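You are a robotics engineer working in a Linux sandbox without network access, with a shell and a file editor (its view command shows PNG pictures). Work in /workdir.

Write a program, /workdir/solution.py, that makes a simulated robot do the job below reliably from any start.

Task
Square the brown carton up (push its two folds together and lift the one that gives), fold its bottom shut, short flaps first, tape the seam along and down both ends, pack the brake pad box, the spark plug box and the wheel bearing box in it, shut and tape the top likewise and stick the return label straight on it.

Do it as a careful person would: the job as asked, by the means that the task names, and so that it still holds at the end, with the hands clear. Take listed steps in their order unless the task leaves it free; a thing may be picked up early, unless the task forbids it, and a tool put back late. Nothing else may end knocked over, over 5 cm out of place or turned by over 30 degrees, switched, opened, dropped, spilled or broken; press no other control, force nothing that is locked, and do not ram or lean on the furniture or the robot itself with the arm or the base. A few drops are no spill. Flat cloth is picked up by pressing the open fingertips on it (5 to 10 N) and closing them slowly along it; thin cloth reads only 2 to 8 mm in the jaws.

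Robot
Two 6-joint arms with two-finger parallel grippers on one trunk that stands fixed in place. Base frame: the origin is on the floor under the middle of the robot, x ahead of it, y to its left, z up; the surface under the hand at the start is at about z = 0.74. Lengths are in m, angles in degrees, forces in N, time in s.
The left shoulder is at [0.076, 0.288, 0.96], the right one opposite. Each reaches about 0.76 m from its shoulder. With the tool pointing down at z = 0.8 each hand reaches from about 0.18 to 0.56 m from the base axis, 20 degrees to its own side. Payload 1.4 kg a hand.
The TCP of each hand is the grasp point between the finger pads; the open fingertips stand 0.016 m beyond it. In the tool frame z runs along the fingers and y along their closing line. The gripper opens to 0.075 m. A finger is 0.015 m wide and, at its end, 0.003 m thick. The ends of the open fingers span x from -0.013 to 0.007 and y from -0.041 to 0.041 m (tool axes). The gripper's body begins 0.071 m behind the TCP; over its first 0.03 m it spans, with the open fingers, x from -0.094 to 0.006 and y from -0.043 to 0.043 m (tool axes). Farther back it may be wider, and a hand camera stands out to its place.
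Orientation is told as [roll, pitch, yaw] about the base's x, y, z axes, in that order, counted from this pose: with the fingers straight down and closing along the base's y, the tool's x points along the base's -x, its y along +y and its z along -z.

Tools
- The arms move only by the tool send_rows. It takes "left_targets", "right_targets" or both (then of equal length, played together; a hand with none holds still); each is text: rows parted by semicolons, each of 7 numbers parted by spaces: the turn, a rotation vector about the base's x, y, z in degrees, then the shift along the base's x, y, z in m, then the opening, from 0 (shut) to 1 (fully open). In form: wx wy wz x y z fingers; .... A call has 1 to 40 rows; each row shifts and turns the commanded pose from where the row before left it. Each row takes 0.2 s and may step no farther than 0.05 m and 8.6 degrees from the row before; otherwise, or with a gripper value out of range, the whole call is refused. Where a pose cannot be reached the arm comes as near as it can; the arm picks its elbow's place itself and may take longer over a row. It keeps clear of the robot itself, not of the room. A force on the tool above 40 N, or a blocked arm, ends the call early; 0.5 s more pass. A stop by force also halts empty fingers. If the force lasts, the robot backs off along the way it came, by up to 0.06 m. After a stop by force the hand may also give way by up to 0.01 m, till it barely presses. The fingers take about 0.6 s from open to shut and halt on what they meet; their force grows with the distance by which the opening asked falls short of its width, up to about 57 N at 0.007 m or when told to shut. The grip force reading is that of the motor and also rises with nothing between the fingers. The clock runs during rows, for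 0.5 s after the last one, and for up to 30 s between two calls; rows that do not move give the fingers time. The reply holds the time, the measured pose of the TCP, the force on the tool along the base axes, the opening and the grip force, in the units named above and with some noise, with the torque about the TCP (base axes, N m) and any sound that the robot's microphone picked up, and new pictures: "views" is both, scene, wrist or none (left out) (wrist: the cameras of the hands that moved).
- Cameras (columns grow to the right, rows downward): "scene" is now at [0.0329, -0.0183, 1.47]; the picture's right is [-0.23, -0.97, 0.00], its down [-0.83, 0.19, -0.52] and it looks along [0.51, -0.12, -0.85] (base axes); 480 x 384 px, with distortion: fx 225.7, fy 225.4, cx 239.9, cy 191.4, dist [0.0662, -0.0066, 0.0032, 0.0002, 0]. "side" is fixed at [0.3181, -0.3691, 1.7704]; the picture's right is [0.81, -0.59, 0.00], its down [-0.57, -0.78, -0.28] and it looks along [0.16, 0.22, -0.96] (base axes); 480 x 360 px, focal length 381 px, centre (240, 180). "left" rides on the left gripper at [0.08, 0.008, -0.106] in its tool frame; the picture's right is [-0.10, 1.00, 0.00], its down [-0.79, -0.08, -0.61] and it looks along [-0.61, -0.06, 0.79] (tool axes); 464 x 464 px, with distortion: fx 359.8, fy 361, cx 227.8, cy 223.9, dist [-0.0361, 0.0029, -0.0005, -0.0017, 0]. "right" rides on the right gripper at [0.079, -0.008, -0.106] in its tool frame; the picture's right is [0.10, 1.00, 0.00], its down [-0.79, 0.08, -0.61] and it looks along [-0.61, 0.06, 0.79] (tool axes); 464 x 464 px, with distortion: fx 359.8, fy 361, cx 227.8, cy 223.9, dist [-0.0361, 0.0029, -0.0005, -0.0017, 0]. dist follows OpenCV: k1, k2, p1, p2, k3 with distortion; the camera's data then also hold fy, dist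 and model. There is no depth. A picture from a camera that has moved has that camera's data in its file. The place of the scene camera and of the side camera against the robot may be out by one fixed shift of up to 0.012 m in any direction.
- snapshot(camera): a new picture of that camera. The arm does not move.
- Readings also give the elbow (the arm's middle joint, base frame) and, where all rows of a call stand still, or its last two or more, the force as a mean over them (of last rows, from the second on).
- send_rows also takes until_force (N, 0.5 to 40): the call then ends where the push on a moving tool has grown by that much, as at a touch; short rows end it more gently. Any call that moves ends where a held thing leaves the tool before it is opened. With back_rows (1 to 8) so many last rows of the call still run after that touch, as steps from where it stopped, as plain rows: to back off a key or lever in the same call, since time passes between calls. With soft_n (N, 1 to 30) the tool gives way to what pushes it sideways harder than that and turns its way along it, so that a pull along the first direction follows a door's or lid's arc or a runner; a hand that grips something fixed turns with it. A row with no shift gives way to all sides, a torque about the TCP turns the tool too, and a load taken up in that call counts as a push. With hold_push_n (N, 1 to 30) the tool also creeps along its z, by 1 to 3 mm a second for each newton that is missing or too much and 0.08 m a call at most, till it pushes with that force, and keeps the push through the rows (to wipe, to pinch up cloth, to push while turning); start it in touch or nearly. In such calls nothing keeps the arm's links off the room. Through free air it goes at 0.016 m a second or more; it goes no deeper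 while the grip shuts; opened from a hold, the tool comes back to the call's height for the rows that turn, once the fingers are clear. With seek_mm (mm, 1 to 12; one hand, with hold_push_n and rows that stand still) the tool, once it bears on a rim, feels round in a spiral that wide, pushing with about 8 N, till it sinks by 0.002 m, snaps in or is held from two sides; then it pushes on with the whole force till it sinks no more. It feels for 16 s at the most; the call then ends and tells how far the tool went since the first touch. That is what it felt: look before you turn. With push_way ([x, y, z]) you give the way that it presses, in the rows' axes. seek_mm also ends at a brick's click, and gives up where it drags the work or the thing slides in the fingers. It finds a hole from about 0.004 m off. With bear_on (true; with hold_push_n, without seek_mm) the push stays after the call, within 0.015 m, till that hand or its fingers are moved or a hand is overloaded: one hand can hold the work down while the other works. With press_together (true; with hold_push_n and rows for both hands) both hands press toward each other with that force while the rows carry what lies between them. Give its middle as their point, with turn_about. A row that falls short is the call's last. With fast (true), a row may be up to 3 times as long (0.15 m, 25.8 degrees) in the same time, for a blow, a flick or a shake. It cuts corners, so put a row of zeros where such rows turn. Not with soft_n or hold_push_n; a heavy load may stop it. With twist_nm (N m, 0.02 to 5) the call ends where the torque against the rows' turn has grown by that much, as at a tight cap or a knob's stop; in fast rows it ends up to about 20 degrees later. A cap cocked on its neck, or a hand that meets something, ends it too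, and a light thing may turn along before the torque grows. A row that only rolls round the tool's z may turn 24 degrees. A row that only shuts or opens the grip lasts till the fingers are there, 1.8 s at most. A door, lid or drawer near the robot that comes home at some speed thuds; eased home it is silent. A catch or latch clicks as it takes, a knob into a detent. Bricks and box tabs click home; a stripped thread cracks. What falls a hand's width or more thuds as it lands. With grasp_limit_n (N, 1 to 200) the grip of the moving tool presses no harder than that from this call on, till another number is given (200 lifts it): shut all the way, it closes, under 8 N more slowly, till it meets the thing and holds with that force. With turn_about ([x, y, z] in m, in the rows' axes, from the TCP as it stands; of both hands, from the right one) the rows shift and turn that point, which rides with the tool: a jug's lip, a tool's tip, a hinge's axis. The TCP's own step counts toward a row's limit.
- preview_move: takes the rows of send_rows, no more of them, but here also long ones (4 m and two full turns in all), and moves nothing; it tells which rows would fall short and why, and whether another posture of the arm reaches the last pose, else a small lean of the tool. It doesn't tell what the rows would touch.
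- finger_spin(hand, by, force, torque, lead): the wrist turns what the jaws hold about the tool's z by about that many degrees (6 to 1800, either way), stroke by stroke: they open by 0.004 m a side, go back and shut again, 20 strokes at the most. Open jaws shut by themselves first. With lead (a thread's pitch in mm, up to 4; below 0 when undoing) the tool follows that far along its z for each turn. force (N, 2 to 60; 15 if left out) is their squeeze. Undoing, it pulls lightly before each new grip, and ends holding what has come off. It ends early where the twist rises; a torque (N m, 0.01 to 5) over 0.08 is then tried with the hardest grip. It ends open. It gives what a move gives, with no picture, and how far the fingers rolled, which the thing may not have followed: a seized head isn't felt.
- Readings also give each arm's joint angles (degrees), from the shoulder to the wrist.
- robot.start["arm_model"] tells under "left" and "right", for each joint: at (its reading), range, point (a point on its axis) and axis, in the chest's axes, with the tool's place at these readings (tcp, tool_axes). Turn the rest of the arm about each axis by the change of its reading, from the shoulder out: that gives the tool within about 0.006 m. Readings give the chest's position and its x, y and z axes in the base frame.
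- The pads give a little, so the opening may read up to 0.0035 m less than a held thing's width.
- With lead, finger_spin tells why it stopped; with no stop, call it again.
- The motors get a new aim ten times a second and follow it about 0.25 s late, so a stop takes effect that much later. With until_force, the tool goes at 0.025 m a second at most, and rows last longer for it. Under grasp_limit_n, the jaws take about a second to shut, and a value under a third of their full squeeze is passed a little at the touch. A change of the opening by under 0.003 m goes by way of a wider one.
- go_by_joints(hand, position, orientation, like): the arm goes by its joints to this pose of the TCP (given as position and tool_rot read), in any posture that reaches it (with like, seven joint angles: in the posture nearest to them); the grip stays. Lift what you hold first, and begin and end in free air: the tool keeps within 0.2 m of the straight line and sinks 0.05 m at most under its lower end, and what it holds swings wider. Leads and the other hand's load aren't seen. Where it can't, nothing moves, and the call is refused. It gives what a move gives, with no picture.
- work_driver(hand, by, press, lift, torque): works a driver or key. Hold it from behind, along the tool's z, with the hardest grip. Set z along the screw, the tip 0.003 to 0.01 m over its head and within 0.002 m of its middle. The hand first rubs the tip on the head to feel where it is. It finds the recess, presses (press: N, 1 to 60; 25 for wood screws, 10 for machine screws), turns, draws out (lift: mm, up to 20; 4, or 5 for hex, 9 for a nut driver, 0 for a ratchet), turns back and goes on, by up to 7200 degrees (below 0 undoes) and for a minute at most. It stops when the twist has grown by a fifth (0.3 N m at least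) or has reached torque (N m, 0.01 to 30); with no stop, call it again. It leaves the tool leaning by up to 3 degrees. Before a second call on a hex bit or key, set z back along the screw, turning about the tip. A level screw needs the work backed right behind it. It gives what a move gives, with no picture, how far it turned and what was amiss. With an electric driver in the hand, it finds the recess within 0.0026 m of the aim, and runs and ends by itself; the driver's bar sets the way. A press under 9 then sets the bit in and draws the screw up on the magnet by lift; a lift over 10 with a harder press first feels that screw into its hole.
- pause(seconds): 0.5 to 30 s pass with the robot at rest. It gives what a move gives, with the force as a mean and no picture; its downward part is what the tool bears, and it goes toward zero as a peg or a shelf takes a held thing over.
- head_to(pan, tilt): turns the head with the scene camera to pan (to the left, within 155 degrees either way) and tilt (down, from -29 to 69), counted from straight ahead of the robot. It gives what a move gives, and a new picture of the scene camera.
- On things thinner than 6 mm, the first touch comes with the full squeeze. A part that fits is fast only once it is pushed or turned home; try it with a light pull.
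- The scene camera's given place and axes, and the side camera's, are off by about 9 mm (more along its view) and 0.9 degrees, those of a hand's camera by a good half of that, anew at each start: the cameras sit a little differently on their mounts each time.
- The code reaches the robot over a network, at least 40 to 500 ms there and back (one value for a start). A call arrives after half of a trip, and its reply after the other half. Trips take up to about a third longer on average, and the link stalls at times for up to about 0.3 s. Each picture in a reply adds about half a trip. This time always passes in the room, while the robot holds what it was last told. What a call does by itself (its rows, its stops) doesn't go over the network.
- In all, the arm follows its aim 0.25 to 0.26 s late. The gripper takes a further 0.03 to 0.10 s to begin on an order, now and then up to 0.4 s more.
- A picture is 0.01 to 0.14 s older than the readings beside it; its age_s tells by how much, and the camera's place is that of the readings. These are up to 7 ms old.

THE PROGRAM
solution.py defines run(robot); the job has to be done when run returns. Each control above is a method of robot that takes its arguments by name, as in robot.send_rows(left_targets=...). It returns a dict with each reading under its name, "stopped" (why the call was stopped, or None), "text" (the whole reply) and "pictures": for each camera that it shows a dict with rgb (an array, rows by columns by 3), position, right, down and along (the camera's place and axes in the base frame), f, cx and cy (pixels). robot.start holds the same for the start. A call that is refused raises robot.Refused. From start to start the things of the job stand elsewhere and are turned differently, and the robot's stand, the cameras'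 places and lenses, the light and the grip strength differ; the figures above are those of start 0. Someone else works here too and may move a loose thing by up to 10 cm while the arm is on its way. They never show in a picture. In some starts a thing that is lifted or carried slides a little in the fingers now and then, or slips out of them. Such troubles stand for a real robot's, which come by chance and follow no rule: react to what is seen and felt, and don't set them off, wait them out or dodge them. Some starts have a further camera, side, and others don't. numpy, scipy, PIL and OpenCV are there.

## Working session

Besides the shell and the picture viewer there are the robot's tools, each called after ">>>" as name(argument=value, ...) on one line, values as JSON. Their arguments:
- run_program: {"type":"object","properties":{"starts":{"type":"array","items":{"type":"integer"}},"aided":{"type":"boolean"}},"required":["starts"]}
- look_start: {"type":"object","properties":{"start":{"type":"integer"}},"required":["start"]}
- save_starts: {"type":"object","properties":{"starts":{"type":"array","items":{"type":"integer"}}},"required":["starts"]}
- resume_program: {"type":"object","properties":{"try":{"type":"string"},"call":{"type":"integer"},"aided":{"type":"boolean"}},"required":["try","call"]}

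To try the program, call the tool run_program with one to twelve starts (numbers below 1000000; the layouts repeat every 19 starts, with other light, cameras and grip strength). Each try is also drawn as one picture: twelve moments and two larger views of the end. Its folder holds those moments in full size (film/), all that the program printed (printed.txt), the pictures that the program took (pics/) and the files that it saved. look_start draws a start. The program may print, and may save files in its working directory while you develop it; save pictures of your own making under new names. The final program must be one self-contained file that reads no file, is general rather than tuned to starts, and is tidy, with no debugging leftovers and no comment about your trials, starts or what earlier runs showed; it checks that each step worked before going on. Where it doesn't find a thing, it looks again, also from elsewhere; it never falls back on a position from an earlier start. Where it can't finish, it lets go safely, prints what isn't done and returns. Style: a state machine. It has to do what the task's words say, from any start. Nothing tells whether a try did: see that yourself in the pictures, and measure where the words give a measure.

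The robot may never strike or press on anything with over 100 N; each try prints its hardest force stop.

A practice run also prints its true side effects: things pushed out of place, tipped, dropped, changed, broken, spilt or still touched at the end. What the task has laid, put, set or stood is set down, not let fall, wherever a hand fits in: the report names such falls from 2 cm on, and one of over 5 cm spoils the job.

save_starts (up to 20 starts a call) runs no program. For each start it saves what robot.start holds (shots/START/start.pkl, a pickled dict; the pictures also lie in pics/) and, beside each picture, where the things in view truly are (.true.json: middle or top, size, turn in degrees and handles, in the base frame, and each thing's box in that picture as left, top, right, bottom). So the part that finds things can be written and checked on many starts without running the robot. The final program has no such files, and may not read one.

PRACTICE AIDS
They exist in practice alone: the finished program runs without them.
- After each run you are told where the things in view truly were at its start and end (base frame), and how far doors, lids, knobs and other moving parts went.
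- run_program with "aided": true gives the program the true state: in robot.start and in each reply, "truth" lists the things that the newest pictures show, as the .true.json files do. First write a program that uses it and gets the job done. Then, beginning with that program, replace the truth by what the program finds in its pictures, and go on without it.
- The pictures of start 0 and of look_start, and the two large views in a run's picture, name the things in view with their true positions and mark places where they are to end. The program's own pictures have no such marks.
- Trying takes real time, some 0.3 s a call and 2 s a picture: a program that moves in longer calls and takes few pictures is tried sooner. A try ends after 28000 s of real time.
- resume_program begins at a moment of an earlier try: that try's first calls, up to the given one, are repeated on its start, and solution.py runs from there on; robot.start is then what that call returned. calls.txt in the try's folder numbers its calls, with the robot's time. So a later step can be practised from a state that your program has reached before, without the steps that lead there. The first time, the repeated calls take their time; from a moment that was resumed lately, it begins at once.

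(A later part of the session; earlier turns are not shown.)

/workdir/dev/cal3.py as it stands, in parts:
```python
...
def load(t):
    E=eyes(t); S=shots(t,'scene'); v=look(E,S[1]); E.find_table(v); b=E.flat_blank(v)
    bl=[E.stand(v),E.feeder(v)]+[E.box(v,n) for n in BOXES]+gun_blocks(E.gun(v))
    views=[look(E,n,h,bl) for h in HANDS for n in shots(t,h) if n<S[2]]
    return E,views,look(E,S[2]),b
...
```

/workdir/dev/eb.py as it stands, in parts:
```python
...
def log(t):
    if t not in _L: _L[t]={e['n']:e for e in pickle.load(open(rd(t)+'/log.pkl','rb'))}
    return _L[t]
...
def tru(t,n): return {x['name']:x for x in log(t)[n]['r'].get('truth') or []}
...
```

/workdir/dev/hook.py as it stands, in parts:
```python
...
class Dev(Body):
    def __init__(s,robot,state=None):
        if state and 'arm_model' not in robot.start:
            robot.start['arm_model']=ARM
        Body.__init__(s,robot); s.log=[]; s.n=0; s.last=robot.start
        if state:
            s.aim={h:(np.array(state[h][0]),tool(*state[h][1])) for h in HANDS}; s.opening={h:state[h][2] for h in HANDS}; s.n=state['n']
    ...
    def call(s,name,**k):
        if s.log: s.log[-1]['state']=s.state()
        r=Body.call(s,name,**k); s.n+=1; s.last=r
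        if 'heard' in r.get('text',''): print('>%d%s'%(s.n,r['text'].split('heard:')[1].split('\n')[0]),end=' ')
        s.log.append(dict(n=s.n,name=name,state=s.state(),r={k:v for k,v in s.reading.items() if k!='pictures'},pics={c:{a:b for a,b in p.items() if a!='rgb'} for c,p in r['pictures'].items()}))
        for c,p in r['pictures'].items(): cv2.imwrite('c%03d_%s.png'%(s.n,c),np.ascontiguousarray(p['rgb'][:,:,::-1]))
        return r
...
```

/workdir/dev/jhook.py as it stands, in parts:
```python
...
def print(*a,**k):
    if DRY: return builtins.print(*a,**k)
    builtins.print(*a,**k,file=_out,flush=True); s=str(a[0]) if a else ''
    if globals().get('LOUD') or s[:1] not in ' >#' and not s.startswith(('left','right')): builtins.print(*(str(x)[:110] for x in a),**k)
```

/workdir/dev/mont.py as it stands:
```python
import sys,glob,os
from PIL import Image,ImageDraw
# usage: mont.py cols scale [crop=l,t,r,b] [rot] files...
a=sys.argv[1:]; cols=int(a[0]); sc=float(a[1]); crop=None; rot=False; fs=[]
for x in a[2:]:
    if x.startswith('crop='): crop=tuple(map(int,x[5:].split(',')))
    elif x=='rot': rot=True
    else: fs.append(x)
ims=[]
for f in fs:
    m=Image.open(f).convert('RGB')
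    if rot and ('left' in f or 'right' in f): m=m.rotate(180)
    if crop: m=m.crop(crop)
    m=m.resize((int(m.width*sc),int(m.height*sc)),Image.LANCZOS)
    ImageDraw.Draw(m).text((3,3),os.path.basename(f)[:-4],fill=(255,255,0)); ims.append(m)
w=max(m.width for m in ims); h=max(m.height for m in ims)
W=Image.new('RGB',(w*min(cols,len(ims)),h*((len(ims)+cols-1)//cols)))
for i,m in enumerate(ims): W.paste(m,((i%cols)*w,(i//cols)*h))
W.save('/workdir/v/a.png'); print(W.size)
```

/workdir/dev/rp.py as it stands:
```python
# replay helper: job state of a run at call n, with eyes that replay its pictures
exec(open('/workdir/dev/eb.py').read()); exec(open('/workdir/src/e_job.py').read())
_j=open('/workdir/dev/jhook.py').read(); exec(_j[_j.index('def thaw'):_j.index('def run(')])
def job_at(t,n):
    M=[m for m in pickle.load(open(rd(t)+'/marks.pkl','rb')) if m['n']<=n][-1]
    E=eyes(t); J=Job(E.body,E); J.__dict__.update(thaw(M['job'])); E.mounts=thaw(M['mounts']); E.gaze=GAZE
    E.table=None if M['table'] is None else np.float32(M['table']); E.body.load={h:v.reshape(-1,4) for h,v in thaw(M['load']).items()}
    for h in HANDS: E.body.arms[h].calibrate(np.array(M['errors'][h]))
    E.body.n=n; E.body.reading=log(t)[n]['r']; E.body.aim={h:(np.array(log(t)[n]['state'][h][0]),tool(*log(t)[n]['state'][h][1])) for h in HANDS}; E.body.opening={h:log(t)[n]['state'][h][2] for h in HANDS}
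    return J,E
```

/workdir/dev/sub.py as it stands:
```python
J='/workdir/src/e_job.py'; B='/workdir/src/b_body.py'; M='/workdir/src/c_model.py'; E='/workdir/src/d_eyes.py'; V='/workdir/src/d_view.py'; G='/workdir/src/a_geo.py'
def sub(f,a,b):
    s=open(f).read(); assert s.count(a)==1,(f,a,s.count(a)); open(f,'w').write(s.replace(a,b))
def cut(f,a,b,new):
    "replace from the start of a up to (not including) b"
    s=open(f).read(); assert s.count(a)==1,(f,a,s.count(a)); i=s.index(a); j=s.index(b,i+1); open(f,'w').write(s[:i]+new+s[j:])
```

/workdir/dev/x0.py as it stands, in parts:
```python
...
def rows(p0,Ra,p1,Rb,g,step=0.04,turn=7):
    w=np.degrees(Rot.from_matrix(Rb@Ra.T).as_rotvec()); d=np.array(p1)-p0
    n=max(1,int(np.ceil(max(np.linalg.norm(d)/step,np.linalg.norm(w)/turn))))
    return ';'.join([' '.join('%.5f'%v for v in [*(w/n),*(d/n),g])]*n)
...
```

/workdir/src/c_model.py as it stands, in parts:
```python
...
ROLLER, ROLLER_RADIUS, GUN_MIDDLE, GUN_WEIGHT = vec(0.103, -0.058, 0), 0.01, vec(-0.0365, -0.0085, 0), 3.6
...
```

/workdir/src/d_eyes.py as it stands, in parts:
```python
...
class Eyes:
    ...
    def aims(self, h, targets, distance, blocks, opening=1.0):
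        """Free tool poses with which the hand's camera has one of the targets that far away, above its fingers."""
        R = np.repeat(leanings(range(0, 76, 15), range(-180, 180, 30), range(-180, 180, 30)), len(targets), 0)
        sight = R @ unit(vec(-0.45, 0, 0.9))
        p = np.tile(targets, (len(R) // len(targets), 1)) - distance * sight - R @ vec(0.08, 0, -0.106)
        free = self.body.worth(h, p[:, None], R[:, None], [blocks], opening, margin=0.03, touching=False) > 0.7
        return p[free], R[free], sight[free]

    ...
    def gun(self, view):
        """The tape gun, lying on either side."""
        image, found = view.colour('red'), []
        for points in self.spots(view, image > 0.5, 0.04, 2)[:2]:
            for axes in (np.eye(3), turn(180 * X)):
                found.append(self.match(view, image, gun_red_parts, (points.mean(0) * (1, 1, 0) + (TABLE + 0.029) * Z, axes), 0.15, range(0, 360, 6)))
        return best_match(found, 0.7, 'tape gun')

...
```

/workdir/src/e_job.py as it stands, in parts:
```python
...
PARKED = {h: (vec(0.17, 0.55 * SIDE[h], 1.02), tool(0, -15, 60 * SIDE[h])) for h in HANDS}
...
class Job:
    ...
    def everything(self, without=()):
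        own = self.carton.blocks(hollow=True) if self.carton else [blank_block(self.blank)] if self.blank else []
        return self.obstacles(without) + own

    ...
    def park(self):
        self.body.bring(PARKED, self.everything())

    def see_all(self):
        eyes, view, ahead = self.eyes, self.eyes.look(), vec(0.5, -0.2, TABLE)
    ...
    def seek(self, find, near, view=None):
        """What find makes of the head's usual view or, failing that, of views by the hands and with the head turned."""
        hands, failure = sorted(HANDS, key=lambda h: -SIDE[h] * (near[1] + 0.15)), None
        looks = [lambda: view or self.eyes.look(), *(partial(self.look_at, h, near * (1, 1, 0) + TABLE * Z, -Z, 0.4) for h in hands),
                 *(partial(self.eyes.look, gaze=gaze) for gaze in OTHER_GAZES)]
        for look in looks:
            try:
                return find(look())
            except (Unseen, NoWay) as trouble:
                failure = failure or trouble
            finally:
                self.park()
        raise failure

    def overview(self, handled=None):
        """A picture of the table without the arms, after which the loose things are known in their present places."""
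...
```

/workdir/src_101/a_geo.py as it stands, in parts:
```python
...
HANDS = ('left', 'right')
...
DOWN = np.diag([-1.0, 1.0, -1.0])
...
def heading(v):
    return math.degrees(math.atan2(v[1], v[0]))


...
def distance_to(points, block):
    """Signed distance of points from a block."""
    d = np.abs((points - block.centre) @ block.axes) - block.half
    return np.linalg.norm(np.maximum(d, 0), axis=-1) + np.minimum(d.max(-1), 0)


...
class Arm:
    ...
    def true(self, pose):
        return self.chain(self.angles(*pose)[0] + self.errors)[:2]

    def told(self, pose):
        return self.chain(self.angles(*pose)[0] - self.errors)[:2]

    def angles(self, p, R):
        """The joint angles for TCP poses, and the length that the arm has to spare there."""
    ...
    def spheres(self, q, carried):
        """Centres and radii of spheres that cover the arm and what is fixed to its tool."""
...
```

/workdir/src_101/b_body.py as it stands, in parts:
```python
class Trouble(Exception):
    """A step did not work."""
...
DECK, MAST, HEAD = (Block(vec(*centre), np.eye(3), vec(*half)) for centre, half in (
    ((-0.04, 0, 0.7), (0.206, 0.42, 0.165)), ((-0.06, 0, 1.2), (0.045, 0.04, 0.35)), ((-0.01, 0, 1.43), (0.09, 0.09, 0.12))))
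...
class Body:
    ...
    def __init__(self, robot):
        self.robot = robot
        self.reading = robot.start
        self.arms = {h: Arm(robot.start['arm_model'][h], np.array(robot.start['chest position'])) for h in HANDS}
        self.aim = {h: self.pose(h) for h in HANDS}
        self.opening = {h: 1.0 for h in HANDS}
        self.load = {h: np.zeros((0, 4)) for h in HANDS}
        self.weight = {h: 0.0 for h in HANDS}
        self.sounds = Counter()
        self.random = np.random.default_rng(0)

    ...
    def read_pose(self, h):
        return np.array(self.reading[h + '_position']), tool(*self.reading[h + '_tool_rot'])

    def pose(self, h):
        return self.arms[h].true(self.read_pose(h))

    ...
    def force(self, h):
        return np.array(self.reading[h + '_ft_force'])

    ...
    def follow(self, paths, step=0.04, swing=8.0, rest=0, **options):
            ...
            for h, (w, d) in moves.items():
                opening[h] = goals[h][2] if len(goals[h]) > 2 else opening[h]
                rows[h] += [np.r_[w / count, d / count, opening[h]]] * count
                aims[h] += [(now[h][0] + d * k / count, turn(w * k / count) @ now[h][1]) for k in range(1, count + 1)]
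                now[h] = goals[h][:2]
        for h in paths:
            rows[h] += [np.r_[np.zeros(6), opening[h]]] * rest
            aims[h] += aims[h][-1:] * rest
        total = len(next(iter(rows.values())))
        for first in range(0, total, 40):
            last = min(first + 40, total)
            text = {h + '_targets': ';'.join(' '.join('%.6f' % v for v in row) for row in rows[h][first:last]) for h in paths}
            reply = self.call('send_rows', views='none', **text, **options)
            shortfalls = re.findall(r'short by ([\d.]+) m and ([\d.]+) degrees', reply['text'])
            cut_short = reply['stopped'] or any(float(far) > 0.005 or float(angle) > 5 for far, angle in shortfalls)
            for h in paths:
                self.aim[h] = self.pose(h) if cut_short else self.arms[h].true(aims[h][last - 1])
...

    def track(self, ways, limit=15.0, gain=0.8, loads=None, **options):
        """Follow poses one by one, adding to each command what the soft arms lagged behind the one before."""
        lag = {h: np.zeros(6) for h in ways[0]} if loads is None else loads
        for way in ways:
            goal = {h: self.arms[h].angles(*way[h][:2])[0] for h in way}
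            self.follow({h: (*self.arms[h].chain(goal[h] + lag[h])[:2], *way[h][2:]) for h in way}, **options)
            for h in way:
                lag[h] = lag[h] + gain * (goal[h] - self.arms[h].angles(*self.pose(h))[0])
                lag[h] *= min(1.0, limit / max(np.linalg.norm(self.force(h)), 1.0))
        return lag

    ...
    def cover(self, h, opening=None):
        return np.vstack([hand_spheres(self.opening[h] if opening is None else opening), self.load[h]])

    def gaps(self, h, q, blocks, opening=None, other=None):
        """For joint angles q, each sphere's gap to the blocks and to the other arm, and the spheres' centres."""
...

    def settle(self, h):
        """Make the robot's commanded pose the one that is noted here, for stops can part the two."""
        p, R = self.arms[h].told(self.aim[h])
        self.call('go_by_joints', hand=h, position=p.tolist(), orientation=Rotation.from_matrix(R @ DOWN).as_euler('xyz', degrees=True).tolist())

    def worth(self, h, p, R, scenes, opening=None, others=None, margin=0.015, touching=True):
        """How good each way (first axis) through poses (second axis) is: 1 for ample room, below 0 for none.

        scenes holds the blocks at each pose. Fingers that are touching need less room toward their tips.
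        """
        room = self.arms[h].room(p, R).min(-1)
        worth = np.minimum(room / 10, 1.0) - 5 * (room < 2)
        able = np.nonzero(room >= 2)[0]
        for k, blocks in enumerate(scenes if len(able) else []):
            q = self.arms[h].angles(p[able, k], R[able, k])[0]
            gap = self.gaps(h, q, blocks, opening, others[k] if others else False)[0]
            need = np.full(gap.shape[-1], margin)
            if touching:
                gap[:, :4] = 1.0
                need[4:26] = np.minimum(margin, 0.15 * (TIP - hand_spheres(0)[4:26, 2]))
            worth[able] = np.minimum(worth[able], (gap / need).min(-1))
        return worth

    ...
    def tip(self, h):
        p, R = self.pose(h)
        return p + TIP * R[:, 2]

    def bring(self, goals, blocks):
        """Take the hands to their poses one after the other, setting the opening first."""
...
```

```bash
cd /workdir; cat > /tmp/p.py <<'E'
exec(open('/workdir/dev/sub.py').read())
cut(B,"        total = len(next(iter(rows.values())))","\n    def track(",'''        first, total, lost = 0, len(rows[min(rows)]), 0.0
        while first < total:
            last = min(first + 40, total)
            text = {h + '_targets': ';'.join(' '.join('%.6f' % v for v in row) for row in rows[h][first:last]) for h in paths}
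            reply = self.call('send_rows', views='none', **text, **options)
            for h, row, far, angle in re.findall(r'(left|right) hand out of reach.*?row (\\d+):.*?short by ([\\d.]+) m and ([\\d.]+)', reply['text']):
                last, lost = min(last, first + int(row)), lost + float(far) / 0.012 + float(angle) / 10
                self.adrift.add(h)
            cut_short, first = reply['stopped'] or lost > 1, last
            for h in paths:
                self.aim[h] = self.pose(h) if cut_short else self.arms[h].true(aims[h][last - 1])
                self.opening[h] = rows[h][last - 1][6]
            if cut_short:
                self.adrift.update(paths)
                raise Trouble('a move was cut short: %s' % (reply['stopped'] or 'out of reach'))
''')
sub(B,"self.sounds = Counter()","self.sounds, self.adrift = Counter(), set(HANDS)")
cut(B,"    def settle(self, h):","\n    def worth(",'''    def settle(self):
        """Make the robot's commanded poses the ones that are noted here, where a move that was cut short has parted them."""
        while self.adrift:
            h = self.adrift.pop()
            p, R = self.arms[h].told(self.aim[h])
            self.call('go_by_joints', hand=h, position=p.tolist(), orientation=Rotation.from_matrix(R @ DOWN).as_euler('xyz', degrees=True).tolist())
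''')
sub(J,"        self.body.bring(PARKED, self.everything())\n","        self.body.bring(PARKED, self.everything())\n        self.body.settle()\n")
sub(J,"        self.park()\n        for h in HANDS:\n            body.settle(h)\n        self.see_all()","        self.park()\n        self.see_all()")
sub(J,"        self.park()\n        for h in HANDS:\n            body.settle(h)\n","        self.park()\n")
E
python3 /tmp/p.py; sed -i 's/Body.__init__(s,robot); s.log=\[\]/Body.__init__(s,robot); state and s.adrift.clear(); s.log=[]/' dev/hook.py; for s in 25 27 28; do echo "=== $s"; sed -n '/## .* stand_up/,$p' runs/101_start$s/dev.txt | grep -v '^[0-9>]' | cut -c1-200 | head -42; done
```

```text
=== 25
## 98 stand_up
   pinch ('left', 3, 30, 0.02, 18) 0.82
   K 111 [ 398 -128] 86 [ 3  0 -5  7] | true [314 -99] -93 rw 76
## 111 fold_short
   K 123 [ 393 -129] 89 [ 96 100  -4  -2] | true [ 308 -121] -90 rw 88 rbf 94
## 123 fold_long
   clasp 1.4 [(array([-0.91, -0.  , -0.42]), 0.65), (array([ 0.91, -0.  , -0.42]), 0.65)] [0. 0. 0.]
   K 135 [ 396 -183] 63 [ 96 100  -2   0] | true [ 318 -141] -115 rw 91 rbf 94
   K 159 [ 444 -223] 52 [92 92 88 53] | true [ 381 -163] -126 rw 88 rbf 94 bbf 47 fbf 7
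## 159 take_gun
   clasp 0.8 [(array([-0.84, -0.35, -0.42]), 0.65), (array([ 0.47, -0.57, -0.68]), 0)] [0. 0. 0.]
   K 171 [ 403 -188] 133 [90 92  6 52] | true [ 344 -241] -47 fbf 7 rbf 93 rw 89
   close tape gun 0.96 -0.0
## 181 tape
   in hand [ 0.0016 -0.0033 -0.0012  1.445   0.296 ] 0.79
Trouble in tape: no tape comes off the roll ['step:2180', 'tape:1917', 'roll_on_wall:1901'].
## 211 recover
   in hand [ 0.0016  0.0013 -0.0012 -0.8918 -0.1137] 0.43
   K 223 [ 355 -198] 133 [89 92  5 43] | true [ 295 -250] -47 fbf 6 rbf 93 lbf 93
## 223 take_gun
   clasp 0.8 [(array([-0.75,  0.22, -0.62]), 0.65), (array([ 0.57, -0.63, -0.53]), 0)] [0. 0. 0.]
   K 235 [ 408 -187] 132 [90 96  5 52] | true [ 347 -238] -49 fbf 6 rbf 93
   close tape gun 0.91 -0.0
Trouble in take_gun: a move was cut short: stopped in row 1 (right hand): the force on the tool passed its limit at 40 N (the readings are from after the stop); the comman ['track:318', 'follow:2358',
## 242 recover
   K 249 [ 408 -187] 132 [94 96  5 52] | true [ 347 -238] -49 fbf 6 rbf 93
## 249 take_gun
   close tape gun 0.91 0.001
Trouble in take_gun: a move was cut short: stopped in row 1 (right hand): the force on the tool passed its limit at 40 N (the readings are from after the stop); the comman ['track:318', 'follow:2358',
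## 257 recover
   K 264 [ 408 -187] 132 [94 96  5 52] | true [ 347 -238] -49 fbf 6 rbf 93
## 264 take_gun
   close tape gun 0.92 -0.0
## 274 tape
   in hand [ 0.0022 -0.0014 -0.0026  0.724  -0.8579] 0.68
Trouble in tape: the carton gives way to the roller ['step:2180', 'tape:1917', 'roll_on_wall:1897'].
## 285 recover
   in hand [ 0.0023 -0.0005 -0.0057 -1.135  -0.4338] 0.44
   K 298 [342 -87] 129 [91 98  5 55] | true [ 276 -134] -51 fbf 6
## 298 take_gun
   clasp 0.8 [(array([-0.75, -0.  , -0.66]), 0.65), (array([ 0.57, -0.71, -0.41]), 0)] [0. 0. 0.]
   K 310 [ 407 -184] 134 [90 96  5 51] | true [ 347 -235] -47 fbf 6 rbf 93
=== 27
## 95 stand_up
   pinch ('left', 3, 30, 0.02, 18) 0.82
   K 108 [ 395 -121] 84 [ 2  1 -3  4] | true [ 306 -107] -97 rw 78
## 108 fold_short
   K 120 [ 392 -118] 86 [96 96 -1 -2] | true [ 301 -120] -97 rw 88 rbf 95
## 120 fold_long
   clasp 1.4 [(array([-0.91, -0.  , -0.42]), 0.65), (array([ 0.91, -0.  , -0.42]), 0.65)] [0. 0. 0.]
   K 132 [ 391 -178] 65 [96 95  0  0] | true [ 308 -151] -117 rw 88 rbf 95
   K 156 [ 392 -182] 60 [92 92 58 76] | true [ 311 -152] -121 rw 91 rbf 95 fbf 54 bbf 48
## 156 take_gun
   clasp 0.8 [(array([-0.91, -0.07, -0.42]), 0.65), (array([ 0.47, -0.57, -0.68]), 0)] [0. 0. 0.]
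   K 168 [ 412 -186] 130 [93 92 54 63] | true [ 336 -252] -52 fbf 54 rbf 95 rw 88
   close tape gun 0.99 0.003
## 178 tape
   in hand [ 0.0009 -0.001  -0.0028  0.7593 -0.3199] 0.94
   pin 0.9 0.97 [ 0.06 -0.06  0.05] [ 60.  70. 180.]
Trouble in tape_end: a move was cut short: stopped in row 10 (left hand): the arm was blocked (hand on something outside); the commanded pose is now the measured one ['tape_end:1950', 'follow:2358', '
## 211 recover
   in hand [ 0.0011  0.0024  0.0028 -0.7583  1.2213] 0.65
   K 226 [ 410 -185] 131 [90 90 90 90] | true [ 334 -251] -51 fbf 90 rbf 94
## 226 check_tape
   K 227 [ 410 -185] 131 [90 90 90 90] | true [ 334 -251] -51 fbf 90 rbf 94
   tape [0.43 0.   1.  ]
Trouble in check_tape: the tape does not lie all along the seam and down both ends ['run:2293', 'step:2180', 'check_tape:1980'].
## 232 recover
   K 238 [ 410 -185] 131 [90 90 90 90] | true [ 334 -251] -51 fbf 90 rbf 94 rw 88
## 238 take_gun
   close tape gun 0.99 0.003
## 248 tape
   in hand [-0.0006 -0.0008  0.0027  0.0839 -0.3409] 0.95
   pin 0.92 0.92 [ 0.06 -0.06  0.05] [ 75.  60. -90.]
   in hand [ 0.0005  0.0017  0.0004 -0.0615  1.4868] 0.94
## 315 check_tape
   K 317 [ 410 -181] 132 [90 90 90 90] | true [ 334 -248] -51 fbf 90 rw 88
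   tape [1. 1. 1.]
## 322 turn_over
   clasp 0.8 [(array([-0.91, -0.  , -0.42]), 0.65), (array([ 0.47, -0.57, -0.68]), 0)] [0. 0. 0.]
   K 334 [ 391 -152] 90 [90 90 90 90] | true [ 299 -163] -91 rw 88 rbf 94 fbf 90
   clasp 0.33 [(array([-0.81,  0.51,  0.29]), 0), (array([0.57, 0.71, 0.41]), 0)] [ -0. -24.   0.]
Trouble in turn_over: a move was cut short: out of reach ['carry:1502', 'follow:2358', 'follow:311'].
## 340 recover
Trouble in recover: a move was cut short: out of reach ['back_out:444', 'follow:2358', 'follow:311'].
=== 28
## 95 stand_up
   pinch ('left', 3, 30, 0.02, 18) 0.82
   K 108 [ 429 -130] 88 [ 2  2 -2  6] | true [ 348 -115] -90 rw 86
## 108 fold_short
   pinch ('left', 2, 30, 0.02, 0) 1.0
   K 121 [ 374 -125] 84 [ 2  2 -1  5] | true [ 293 -106] -94 rw 85
   K 133 [ 374 -120] 85 [91 96  0  5] | true [ 293 -107] -94 rw 89 rbf 94
## 133 fold_long
   clasp 1.4 [(array([-0.84, -0.  , -0.54]), 0.65), (array([ 0.91, -0.  , -0.42]), 0.65)] [0. 0. 0.]
   K 145 [ 396 -178] 63 [96 99  1  6] | true [ 323 -136] -115 rw 91 rbf 94
   K 169 [ 391 -180] 62 [92 92 62 77] | true [ 320 -135] -116 rw 92 rbf 94 fbf 53 bbf 47
## 169 take_gun
   clasp 0.8 [(array([-0.91, -0.07, -0.42]), 0.65), (array([ 0.47, -0.57, -0.68]), 0)] [0. 0. 0.]
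   K 181 [ 407 -178] 130 [93 92 55 64] | true [ 353 -229] -49 fbf 53 rbf 93 rw 91
   close tape gun 0.94 -0.004
## 191 tape
   in hand [ 0.0022 -0.0018  0.0023  1.9191  0.4034] 0.96
   pin 0.91 0.91 [ 0.08 -0.06  0.05] [  90.   60. -135.]
   in hand [-0.0003  0.0009  0.0004  0.2771  0.346 ] 0.94
## 258 check_tape
   K 260 [ 407 -178] 130 [90 90 90 90] | true [ 353 -230] -49 fbf 90 rbf 93
   tape [1. 1. 1.]
## 265 turn_over
   clasp 0.8 [(array([-0.91, -0.  , -0.42]), 0.65), (array([ 0.57, -0.71, -0.41]), 0)] [0. 0. 0.]
   K 277 [ 390 -151] 90 [90 90 90 90] | true [ 312 -147] -89 rw 91 rbf 93 fbf 90
   clasp 0.4 [(array([-0.81,  0.55,  0.2 ]), 0), (array([0.71, 0.61, 0.35]), 0)] [ -0. -24.   0.]
   K 289 [ 486 -145] 92 [0 0 0 0] | true [ 359 -141] -88 rw 91 rbf 93
   pinch ('left', 3, 30, 0.02, 18) 0.82
Trouble in turn_over: the hand missed the flap ['step:2180', 'turn_over:1998', 'carry_by_flap:1548'].
## 295 recover
   K 302 [ 518 -152] 91 [0 0 0 0] | true [ 392 -146] -88 rw 91 rbf 93
## 302 turn_over
   pinch ('left', 3, 30, 0.02, 18) 0.82
   K 315 [ 548 -150] 81 [ 88 100  -5  64] | true [ 472 -135] -100 
## 315 pack
   clasp 0.8 [(array([-0.81, -0.38, -0.45]), 0), (array([ 0.84, -0.  , -0.54]), 0.65)] [0. 0. 0.]
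   K 327 [391 -73] 89 [88 -5 -6 64] | true [309 -76] -90 rw 91 rbf 92
   pack spark [-2.52 -2.13 -2.13 -2.13]
   close spark box 1.0 -0.003
Trouble in pack: a move was cut short: stopped in row 5 (left hand): the arm was blocked; the commanded pose is now the measured one ['track:318', 'follow:2358', 'follow:311'].
## 344 recover
   aside spark [0.36  0.38  0.751] 0.9
```

```bash
cd /workdir; cat dev/tl.py; python3 dev/tl.py 101_start25 136 158; echo; python3 dev/tl.py 101_start28 146 158
```

```text
# tl.py TRY a b : fingertips in the carton's frame (mm), forces, and leads
import sys
exec(open('/workdir/dev/rp.py').read())
t,a,b=sys.argv[1],int(sys.argv[2]),int(sys.argv[3]); J,E=job_at(t,a); B=E.body; K=J.carton; L=log(t)
I=lambda v:' '.join('%4d'%round(x) for x in v)
for n in range(a,b+1):
    if n not in L: continue
    e=L[n]; B.reading=e['r']; o=[]
    if e['name']!='send_rows': print(n,e['name']); continue
    for h in HANDS:
        c,ax=(K.at(0,0,HEIGHT/2),K.axes) if K else (0*Z,np.eye(3))
        o.append('%s %s F %s'%(h[0],I(1e3*ax.T@(B.tip(h)-c)),I(ax.T@B.force(h))))
    T={x['name']:x for x in e['r'].get('truth') or []}
    print(n,' | '.join(o),(e['r']['stopped'] or '')[:40],' '.join(re.findall(r'heard:(.*)',e['r']['text'])))
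136 l  558  528   76 F    2   -1    0 | r -161  -81   35 F    0    2    0  
137 l   -8  156   49 F    2    2   -1 | r -160  -82   37 F    2    1    0  
138 snapshot
139 l   -8  156   49 F    1    1   -1 | r -145  -86   36 F   -1   -2    0  
140 l   -8  156   49 F    2    1   -1 | r -115  -83   33 F   -1   -2    0  
141 l  -11  128   53 F    2    3   -2 | r  -91  -54  -16 F    0   -2    1  
142 l  -13  103   51 F    3    6    1 | r  -89  -50  -16 F   -3   -7    1  
143 l  -13   97   29 F    2    8    2 | r  -90  -52  -16 F    0   -5    0  
144 l  -12   97   14 F    1    8    4 | r  -90  -57  -17 F   -1   -5    2  
145 l  -11   99    1 F    2    9    6 | r  -92  -60  -17 F   -1   -6    1  
146 l   -6  100  -23 F    0    3    2 | r  -93  -63  -17 F    0   -3    2  
147 l   14   90  -64 F    0    1    1 | r  -90  -78   -4 F    1    2    0  
148 l   14   88  -64 F    0    0    1 | r -162  -85   37 F    0    2    0  
149 l   14   88  -64 F    1   -1    0 | r  -40 -124   77 F    0    1    0  
150 l   15   87  -65 F    1    1    3 | r  -43 -113   61 F   -1   -6    1  
151 l   16   86  -65 F    0    8    3 | r  -44  -94   60 F   -1   -9    2  
152 l   16   86  -65 F    0    6    2 | r  -45  -60   59 F    0   -7    3  
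153 l   16   86  -65 F    1    2    3 | r  -46  -35   39 F    0   -6    4  
154 l   13   91  -67 F    0    0    1 | r  -44  -27   14 F    1   -3    3  
155 l   12   93  -67 F    1    0    1 | r  -45  -25    3 F    0   -1    5  
156 l  -14   87   45 F   -2   -2    1 | r  -41  -61   72 F    0    2   -1  
157 l  565  529   77 F    3    0    1 | r  -42  -59   71 F    0    3   -1  
158 l  564  529   77 F    1    0    1 | r -433   27   78 F   -1   -2    1  

146 l  549  530   76 F    1    0    1 | r -159  -81   33 F    1    2   -1  
147 l  -11  149   59 F    0    1    1 | r -159  -82   34 F    1    2   -1  
148 snapshot
149 l  -11  149   59 F    0    1    1 | r -144  -84   34 F   -2   -2    0  
150 l  -11  149   59 F    1    1    1 | r -116  -82   31 F   -2   -3   -1  
151 l  -12  127   51 F    2    3   -1 | r  -90  -54  -18 F   -1   -2    1  
152 l  -13  105   50 F    3    7    1 | r  -88  -49  -18 F   -3   -6    1  
153 l  -12   89   44 F    2    7    3 | r  -89  -50  -18 F   -3   -6    2  
154 l  -13   72   31 F    1    5    5 | r  -89  -50  -18 F    1   -4    1  
155 l  -13   60   11 F    0    2    6 | r  -89  -52  -18 F   -1   -2    1  
156 l  -13   57   -8 F   -1   -2    7 | r  -90  -53  -18 F    1   -1    2  
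157 l  -12   55  -17 F   -2    1    8 | r  -87  -76   -5 F    1    1   -1  
158 l  -12   55  -18 F   -1    2    8 | r -160  -84   35 F    1    2   -1  
```

```bash
cd /workdir; python3 dev/tl.py 101_start28 278 288; grep -h -A1 "clasp.*-[12][24]\.\|clasp.*, 0), (.*, 0)\]" runs/101_start{19,20,22,26}/dev.txt | cut -c1-150; python3 dev/tl.py 101_start27 335 340;  python3 dev/tl.py 101_start27 205 212; python3 dev/mont.py 4 1 runs/101_start28/c277_scene.png runs/101_start28/c28[01]_scene.png runs/101_start28/c289_scene.png runs/101_start28/c315_scene.png
```

```text
278 l  158   53  -60 F    1   -1    2 | r -401  218   68 F    0   -1   -1  
279 l  158   53  -59 F    0   -2    2 | r -157   62  -66 F   -1    0    0  
280 snapshot
281 l  149   60  -61 F    1    0    1 | r -147   59  -68 F   -2   -1   -1  
282 l  137   59  -62 F    1    1    1 | r -138   58  -62 F   -1    0    0  
283 l  123   62  -53 F    8    1    0 | r -119   63  -64 F   -8   -1   -1  
284 l  123   31    9 F    8    2    0 | r -120   31    3 F   -8    2    0  
285 l  123   21  -34 F    7    3    0 | r -119   16  -43 F   -6    2   -1  
286 l  153    7  -49 F    0   -1    0 | r -150   12  -46 F    1    2    0  
287 l  705  212   71 F    1    0   -1 | r -150   11  -46 F    2    2    0  
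288 l  704  214   71 F    0    0   -2 | r -400  216   74 F   -2   -1    2  
   clasp 0.43 [(array([-0.81,  0.51,  0.29]), 0), (array([0.57, 0.77, 0.28]), 0)] [ -0. -12.   0.]
   K 339 [ 407 -149] 93 [0 0 0 0] | true [ 416 -138] -87 rw 88
--
   clasp 0.4 [(array([-0.81,  0.55,  0.2 ]), 0), (array([0.71, 0.61, 0.35]), 0)] [ -0. -24.   0.]
   K 281 [ 481 -135] 102 [0 0 0 0] | true [ 491 -130] -78 
--
   clasp 0.39 [(array([-0.47, -0.15, -0.87]), 0), (array([ 0.47, -0.3 , -0.83]), 0)] [0. 0. 0.]
   K 441 [ 413 -194] 130 [92 91 57 58] | true [ 491 -133] -51 btf 52 bw 90
--
   clasp 0.49 [(array([-0.81,  0.51,  0.29]), 0), (array([0.57, 0.77, 0.28]), 0)] [ -0. -12.   0.]
   K 294 [ 377 -155] 93 [0 0 0 0] | true [ 375 -156] -88 rw 88
--
   clasp 0.49 [(array([-0.81,  0.51,  0.29]), 0), (array([0.57, 0.77, 0.28]), 0)] [ -0. -12.   0.]
   K 354 [ 378 -151] 91 [0 0 0 0] | true [ 374 -156] -91 rw 88
335 l  158   55  -65 F    0    0    2 | r -397  221   68 F    0    0   -2  
336 l  156   54  -60 F    0    0    2 | r -158   56  -61 F    0   -1    1  
337 snapshot
338 l  149   62  -64 F    1    0    0 | r -145   58  -62 F   -2    0   -1  
339 l  138   59  -64 F    2    0    2 | r -136   58  -61 F   -1   -1    0  
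340 l  124   64  -56 F    5    1    0 | r -123   61  -59 F   -4   -1    0  
205 l   94    2   -2 F    4    0   16 | r  -25  -21  199 F   -2    0    2   rip
206 l   94    2   -2 F    4    0   14 | r   -7  -22  199 F   -2   -1    2   rip
207 l  116    0   30 F   -3    1    1 | r   -7  -22  200 F   -2   -1    3  
208 l   46  -63   51 F    4    1    2 | r   -7  -22  200 F   -1   -1    2  
209 l   28  -60   59 F    3    3    2 | r   -6  -22  200 F   -1   -1    3  
210 l   34  -65    8 F    0    4    2 | r   -6  -22  200 F   -2    0    2  
211 l   34  -56   -4 F   -4   -2    1 | r   -7  -21  200 F    0    0    1 stopped in row 10 (left hand): the arm w 
212 l   31  -55    7 F   -3   -1    3 | r   -8  -21  201 F    1    1    0  
(1920, 384)
```

View /workdir/v/a.png

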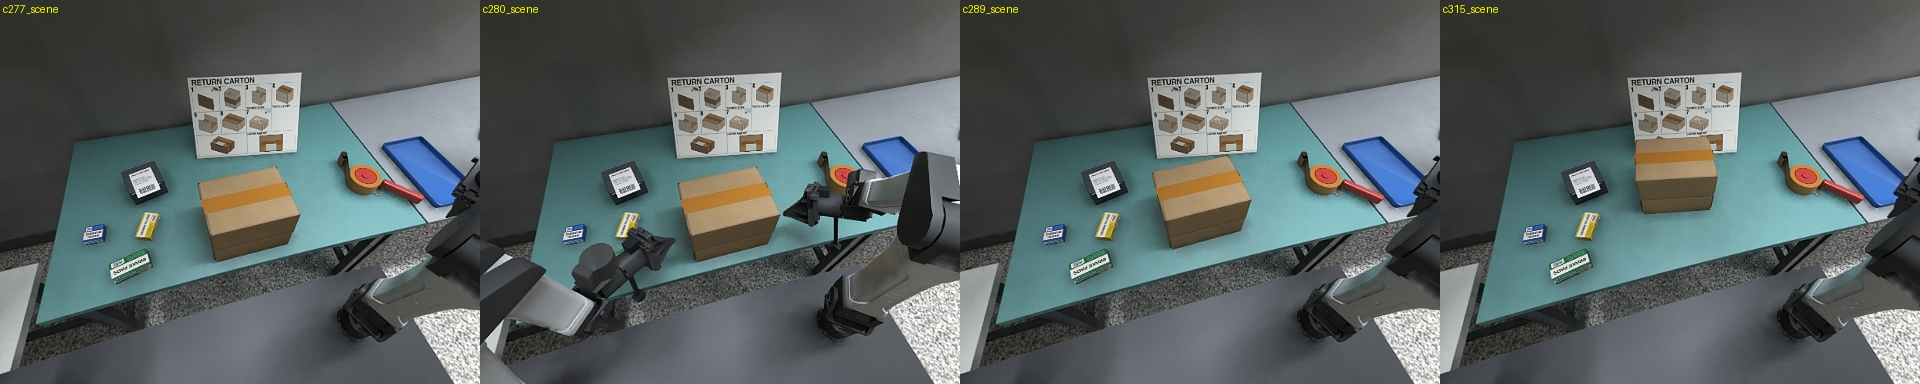

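```bash
cd /workdir; cat > /tmp/t.py <<'E'
exec(open('/workdir/dev/rp.py').read())
import os
def own(B,h):
    q=B.arms[h].angles(*B.read_pose(h))[0]; c,r=B.arms[h].spheres(q,B.cover(h)); g=distance_to(c,DECK)-r; g[-2:]=1
    d=(np.linalg.norm(c[:-9,None]-c[None,-4:],axis=-1)-r[:-9,None]-r[None,-4:]); 
    go=B.gaps(h,q,[],None,None)[0]
    return g.min().round(3),int(g.argmin()),c[g.argmin()].round(3),d.min().round(3),np.unravel_index(d.argmin(),d.shape),go.min().round(3),int(go.argmin()),np.degrees(q).round()
for t,n,h in (('101_start27',340,'right'),('101_start27',345,'right'),('101_start24',139,'left'),('101_start24',132,'left'),('100_start5',139,'left'),('101_start27',211,'left')):
    J,E=job_at(t,n); print(t,n,*own(E.body,h))
# smallest deck gaps that went well
out=[]
for t in ('101_start19','101_start20','101_start22','101_start26','101_start28'):
    J,E=job_at(t,50); B=E.body
    for n,e in log(t).items():
        B.reading=e['r']
        for h in HANDS: o=own(B,h); out.append((o[0],t[-2:],n,h,o[1],o[2],o[3]))
for o in sorted(out,key=lambda o:o[0])[:8]: print(o)
for o in sorted(out,key=lambda o:o[-1])[:4]: print(o)
print(log('101_start27')[211]['r']['text'][:900])
E
python3 /tmp/t.py | sed 's/np.float64//g; s/np.int64//g'
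```

```text
101_start27 340 -0.001 43 [ 0.186 -0.354  0.844] 0.036 ((47), (3)) -0.001 43 [-29. -12. 148.   6.  58.  26.]
101_start27 345 -0.003 43 [ 0.184 -0.35   0.843] 0.035 ((47), (3)) -0.003 43 [-29. -12. 149.   6.  58.  25.]
101_start24 139 0.095 25 [ 0.143 -0.212  0.976] 0.192 ((47), (0)) -0.006 26 [-90.  36.  70.  13.  55. -49.]
101_start24 132 0.09 25 [ 0.169 -0.201  0.971] 0.191 ((47), (0)) 0.013 45 [-87.  35.  71.  15.  53. -48.]
100_start5 139 0.059 25 [ 0.134 -0.195  0.94 ] 0.18 ((47), (0)) -0.006 21 [-91.  35.  81.   1.  53. -52.]
101_start27 211 0.103 54 [0.177 0.222 1.013] 0.225 ((47), (0)) 0.039 0 [-34.  66.  19.  79. -80. -86.]
((-0.001), '22', 271, 'left', 43, array([0.186, 0.035, 0.862]), (0.113))
((0.0), '22', 272, 'left', 43, array([0.187, 0.033, 0.863]), (0.113))
((0.0), '22', 273, 'left', 43, array([0.187, 0.033, 0.863]), (0.113))
((0.001), '19', 616, 'right', 43, array([ 0.15 , -0.061,  0.887]), (0.112))
((0.001), '26', 582, 'right', 24, array([0.17 , 0.03 , 0.882]), (0.108))
((0.002), '26', 402, 'left', 43, array([0.189, 0.113, 0.825]), (0.117))
((0.003), '19', 423, 'left', 43, array([0.19 , 0.208, 0.854]), (0.085))
((0.003), '22', 274, 'left', 43, array([0.19 , 0.033, 0.858]), (0.115))
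((0.038), '28', 32, 'right', 2, array([ 0.147, -0.137,  0.907]), (-0.006))
((0.038), '28', 33, 'right', 2, array([ 0.147, -0.137,  0.907]), (-0.006))
((0.028), '19', 333, 'right', 43, array([ 0.215, -0.354,  0.819]), (0.005))
((0.021), '22', 288, 'right', 43, array([ 0.208, -0.359,  0.82 ]), (0.009))
t: 517.6
left_position: [0.432, -0.1347, 0.9466]
left_tool_rot: [53.1, -74.6, -175.0]
left_ft_force: [4.0, -1.8, 0.7]
left_ft_torque: [-0.03, 0.02, 0.01]
left_opening: 0.0001
left_gripper_force: 41.0
left_joint angles: [33.6, 65.8, 0.0, 33.8, 63.9, 9.6, -85.7]
left_elbow: [0.2742, 0.157, 1.0693]
right_position: [0.4186, -0.2014, 1.1202]
right_tool_rot: [-36.1, -65.3, 71.0]
right_ft_force: [-0.4, -0.1, 0.8]
right_ft_torque: [0.05, 0.1, -0.04]
right_opening: 0.0217
right_gripper_force: 53.0
right_joint angles: [8.0, -23.1, 0.0, 117.6, 16.9, 67.3, -23.8]
right_elbow: [-0.0252, -0.3128, 1.202]
left joints allow a turn about the tool's z of: [30.0, -10.0]
chest position: [0.0, -0.0001, 0.96]
chest axes: [[1.0, 0.0, 0.0], [0.0, 1.0, 0.0], [0.0, 0.0, 1.0]]
head pan, tilt: [-14.9, 55.1]
stops so far: 1
stopped in row 10 (left hand): the arm was blocked (hand on something outside); the commanded 
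```

```bash
cd /workdir; grep -n "Trouble" runs/101_start{20,26,19}/dev.txt | cut -c1-260; grep -A1 "Trouble" runs/101_start{20,26,19}/dev.txt | grep "##"; cat > /tmp/t.py <<'E'
exec(open('/workdir/dev/rp.py').read())
def show(t,a,b):
    J,E=job_at(t,a); B=E.body; T=[tru(t,n)['red tape gun'] for n in range(a,b) if 'red tape gun' in tru(t,n)][0]; print(T['centre'],T['yaw'],J.gun[0]+J.gun[1]@GUN_MIDDLE,heading(J.gun[1][:,0]), J.gun[1][2,2])
    for n in range(a,b+1):
        e=log(t)[n]; B.reading=e['r']; p,R=B.pose('right'); q=B.arms['right'].angles(p,R)[0]; g,c=B.gaps('right',q,J.everything(['gun']),0.75,False)
        print(n,e['name'][:4],(1e3*J.gun[1].T@(B.tip('right')-J.gun[0])).round(),B.force('right').round(),e['r']['right_ft_torque'],np.degrees(q).round(),g.min().round(3),g.argmin(),c[g.argmin()].round(3))
show('101_start25',237,242); show('101_start25',251,257); show('101_start25',266,272)
E
python3 /tmp/t.py; python3 dev/mont.py 4 1 runs/101_start25/c23[5-9]_*.png runs/101_start25/c25[0-4]_right.png
```

```text
runs/101_start20/dev.txt:67:Trouble in take_gun: a move was cut short: stopped in row 1 (right hand): the force on the tool passed its limit at 40 N (the readings are from after the stop); the comman ['track:318', 'follow:2358', 'follow:311'].
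runs/101_start26/dev.txt:70:Trouble in take_gun: a move was cut short: stopped in row 19 (left hand): the arm was blocked; the commanded pose is now the measured one ['carry:1504', 'follow:2358', 'follow:311'].
runs/101_start19/dev.txt:54:Trouble in pack: the spark box is not where it was ['pick_box:2025', 'box_close_by:1164', 'close_by:1160'].
runs/101_start19/dev.txt:60:Trouble in pack: the hand missed the spark box ['step:2180', 'pack:2087', 'pick_box:2030'].
runs/101_start20/dev.txt-## 448 recover
runs/101_start26/dev.txt-## 509 recover
runs/101_start19/dev.txt-## 366 recover
runs/101_start19/dev.txt-## 380 recover
[0.437, -0.657, 0.769] 37.0 [ 0.4219 -0.6561  0.7688] 33.94025046740841 0.9999999999999998
237 send [-69. -20.  75.] [-0.  1.  0.] [0.03, 0.04, 0.04] [-60.  69.  17.  96.  19. -81.] 0.098 54 [ 0.132 -0.423  1.008]
238 snap [-69. -20.  75.] [-0.  1.  0.] [0.03, 0.04, 0.04] [-60.  69.  17.  96.  19. -81.] 0.098 54 [ 0.132 -0.423  1.008]
239 send [-85. -29.  40.] [-1.  2.  0.] [-0.04, 0.03, -0.03] [-61.  74.  14.  94.  19. -82.] 0.066 1 [ 0.369 -0.681  0.81 ]
240 send [-86. -31.  27.] [-0.  0.  1.] [0.01, 0.02, -0.04] [-62.  75.  15.  92.  19. -82.] 0.053 1 [ 0.369 -0.683  0.797]
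241 send [-84. -21. -18.] [ 2. -2. -0.] [0.02, 0.07, 0.04] [-62.  76.  24.  84.  20. -82.] 0.008 0 [ 0.4   -0.721  0.752]
242 send [-83. -22. -18.] [-2.  2.  1.] [0.01, 0.01, 0.03] [-62.  75.  26.  83.  20. -82.] 0.008 0 [ 0.402 -0.722  0.752]
[0.437, -0.657, 0.769] 37.0 [ 0.425  -0.6633  0.7688] 35.97406301476835 0.9999999999999998
251 send [-69.  -9.  68.] [-2.  4. -0.] [0.01, 0.0, 0.01] [-60.  70.  15.  98.  19. -81.] 0.094 54 [ 0.133 -0.424  1.004]
252 snap [-69.  -9.  68.] [-2.  4. -0.] [0.01, 0.0, 0.01] [-60.  70.  15.  98.  19. -81.] 0.094 54 [ 0.133 -0.424  1.004]
253 send [-85. -17.  39.] [-2.  3.  0.] [0.05, -0.04, -0.01] [-62.  75.  14.  95.  19. -82.] 0.065 0 [ 0.402 -0.727  0.809]
254 send [-86. -23.  30.] [0. 2. 0.] [0.04, 0.03, -0.03] [-62.  75.  14.  93.  19. -82.] 0.056 1 [ 0.37  -0.685  0.8  ]
255 send [-84. -19.  -9.] [-2.  3. -0.] [0.02, 0.05, 0.0] [-62.  79.  15.  89.  20. -82.] 0.017 0 [ 0.403 -0.728  0.761]
256 send [-84. -23. -20.] [ 0. -1. -0.] [0.03, 0.03, -0.01] [-62.  80.  16.  87.  20. -82.] 0.006 1 [ 0.371 -0.684  0.75 ]
257 send [-83. -22. -25.] [-1.  2.  0.] [0.0, -0.01, -0.02] [-62.  80.  17.  85.  21. -82.] 0.001 0 [ 0.406 -0.73   0.745]
[0.437, -0.657, 0.769] 37.0 [ 0.4244 -0.6627  0.7695] 35.84196364884171 0.9999999999999999
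266 send [-67. -15.  70.] [-2.  3.  0.] [-0.02, 0.01, 0.05] [-59.  71.  13.  98.  19. -82.] 0.093 54 [ 0.133 -0.425  1.002]
267 snap [-67. -15.  70.] [-2.  3.  0.] [-0.02, 0.01, 0.05] [-59.  71.  13.  98.  19. -82.] 0.093 54 [ 0.133 -0.425  1.002]
268 send [-84. -20.  47.] [ 0. -0.  1.] [0.04, 0.0, -0.06] [-61.  73.  15.  94.  19. -83.] 0.074 1 [ 0.369 -0.681  0.818]
269 send [-84. -22.  18.] [-0.  1.  0.] [0.01, 0.05, 0.01] [-62.  75.  17.  90.  20. -82.] 0.044 1 [ 0.37  -0.682  0.788]
270 send [-83. -19.  -8.] [-0.  3.  1.] [0.01, 0.03, 0.02] [-62.  78.  16.  89.  20. -82.] 0.018 0 [ 0.403 -0.726  0.762]
271 send [-85. -28. -11.] [-1.  1.  1.] [-0.02, 0.05, -0.01] [-62.  80.  15.  87.  20. -82.] 0.015 1 [ 0.373 -0.688  0.759]
272 send [-84. -22. -26.] [-1.  2. -0.] [-0.03, 0.01, 0.0] [-62.  80.  18.  85.  20. -82.] 0.001 0 [ 0.404 -0.73   0.745]
(1920, 464)
```

View /workdir/v/a.png

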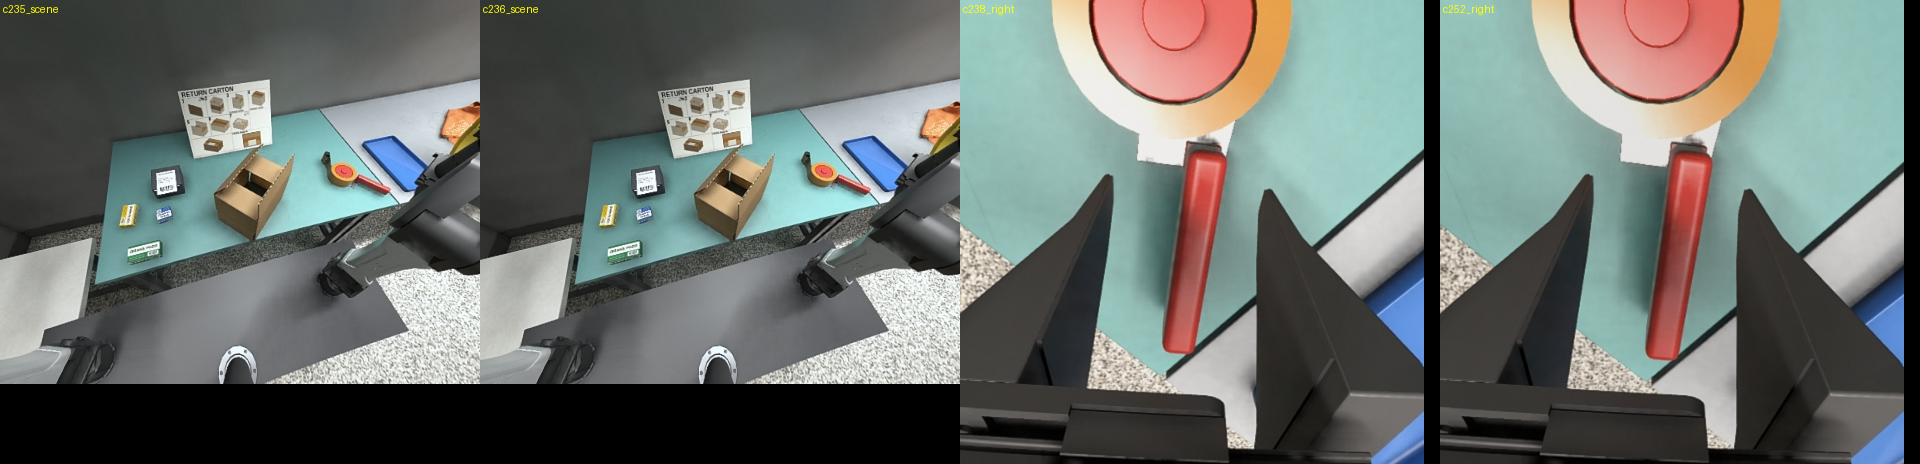

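```bash
cd /workdir; cat > dev/stops.py <<'E'
import sys
exec(open('/workdir/dev/rp.py').read())
import os
for d in sorted(sum([glob.glob('/workdir/runs/%s_*'%a) for a in sys.argv[1:]],[])):
    t=os.path.basename(d); M=pickle.load(open(d+'/marks.pkl','rb')); seen=set()
    for n,e in log(t).items():
        s=e['r'].get('stopped')
        if s and e['name']=='send_rows':
            st=[m for m in M if m['n']<n][-1]['state']; h='left' if 'left hand' in s else 'right'
            if (st,s[-90:-60]) in seen or st=='recover': continue
            seen.add((st,s[-90:-60])); J,E=job_at(t,n); q=E.body.arms[h].angles(*E.body.pose(h))[0]
            print(t,n,st,s[11:75].replace('the force on the tool passed its limit','F'),np.degrees(q).round().astype(int))
E
python3 dev/stops.py 098 099 100 101; python3 dev/tl.py 101_start26 505 509; python3 dev/tl.py 101_start19 374 380
```

```text
098_start10 478 take_gun row 19 (left hand): the arm was blocked (hand on something outsi [-58  31 118 -25   6   4]
098_start11 97 square row 8 (left hand): F at 40  [-29  40  94  24 -18  27]
098_start5 48 clear row 1 (left hand): F at 46  [-33  29  90  50 -15 -56]
098_start5 61 clear row 1 (left hand): F at 45  [-33  29  91  50 -15 -55]
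100_start0 133 square row 25 (left hand): F at 40 [-48  75  27  53 -10  48]
100_start11 371 pack row 12 (left hand): the held thing left the tool; the commanded  [-13  27  59  67 -26 -68]
100_start11 511 tape row 13 (right hand): the held thing left the tool; the commanded [-57  46  39  63  39 -37]
100_start5 132 stand_up row 36 (left hand): the arm was blocked (arm near the other arm) [-91  34  82   3  53 -57]
101_start20 448 take_gun row 1 (right hand): F at 40 [-62  74  28  81  21 -82]
101_start24 132 stand_up row 33 (left hand): the arm was blocked (arm near the other arm) [-87  36  72  15  55 -53]
101_start25 242 take_gun row 1 (right hand): F at 40 [-62  75  26  83  20 -82]
101_start26 509 take_gun row 19 (left hand): the arm was blocked; the commanded pose is n [-57  31 118 -24   5   3]
101_start27 211 tape_end row 10 (left hand): the arm was blocked (hand on something outsi [-31  68  18  85 -79 -87]
101_start28 344 pack row 5 (left hand): the arm was blocked; the commanded pose is no [-51  37  64  25   6 -44]
101_start28 388 pack row 4 (left hand): the arm was blocked; the commanded pose is no [-52  39  61  25   9 -42]
101_start31 74 clear row 2 (left hand): the arm was blocked (hand on something outsid [-18  51  52  92 -21 -98]
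101_start35 79 clear row 1 (left hand): F at 42  [ 30  23 130  32 -46  73]
101_start35 92 clear row 1 (left hand): F at 44  [ 30  22 131  32 -46  73]
101_start35 104 clear row 2 (left hand): F at 40  [ 30  20 130  39 -43  73]
101_start35 130 clear row 1 (left hand): F at 41  [ 30  22 131  30 -46  73]
505 snapshot
506 l  148   -4  -47 F    0    0    0 | r -146    0  -43 F    0    0    0  
507 l  137    1  -56 F    0   -5    1 | r -135    0  -48 F    0    0    2  
508 l  124   -4  -54 F    7   -3   -2 | r -121    2  -46 F   -8    1   -1  
509 l   50   98  -54 F    2    2    1 | r  -54 -134  -44 F    0   -1    1 stopped in row 19 (left hand): the arm w 
374 snapshot
375 l  205 -117  -36 F    1    3    1 | r -467  214  155 F    1    0   -2  
376 l  207 -109  -60 F    1    1    0 | r -467  214  155 F    0    1   -2  
377 l  200 -118  -71 F    0    0    0 | r -467  214  155 F    1    0   -1  
378 l  201 -114  -93 F    0   -1    1 | r -467  214  155 F    1    0   -1  
379 l  200 -115  -96 F    0    0    2 | r -468  214  155 F    1    0   -1  
380 l  201 -115  -97 F    0    0    1 | r -468  214  156 F    1    0   -1  
```

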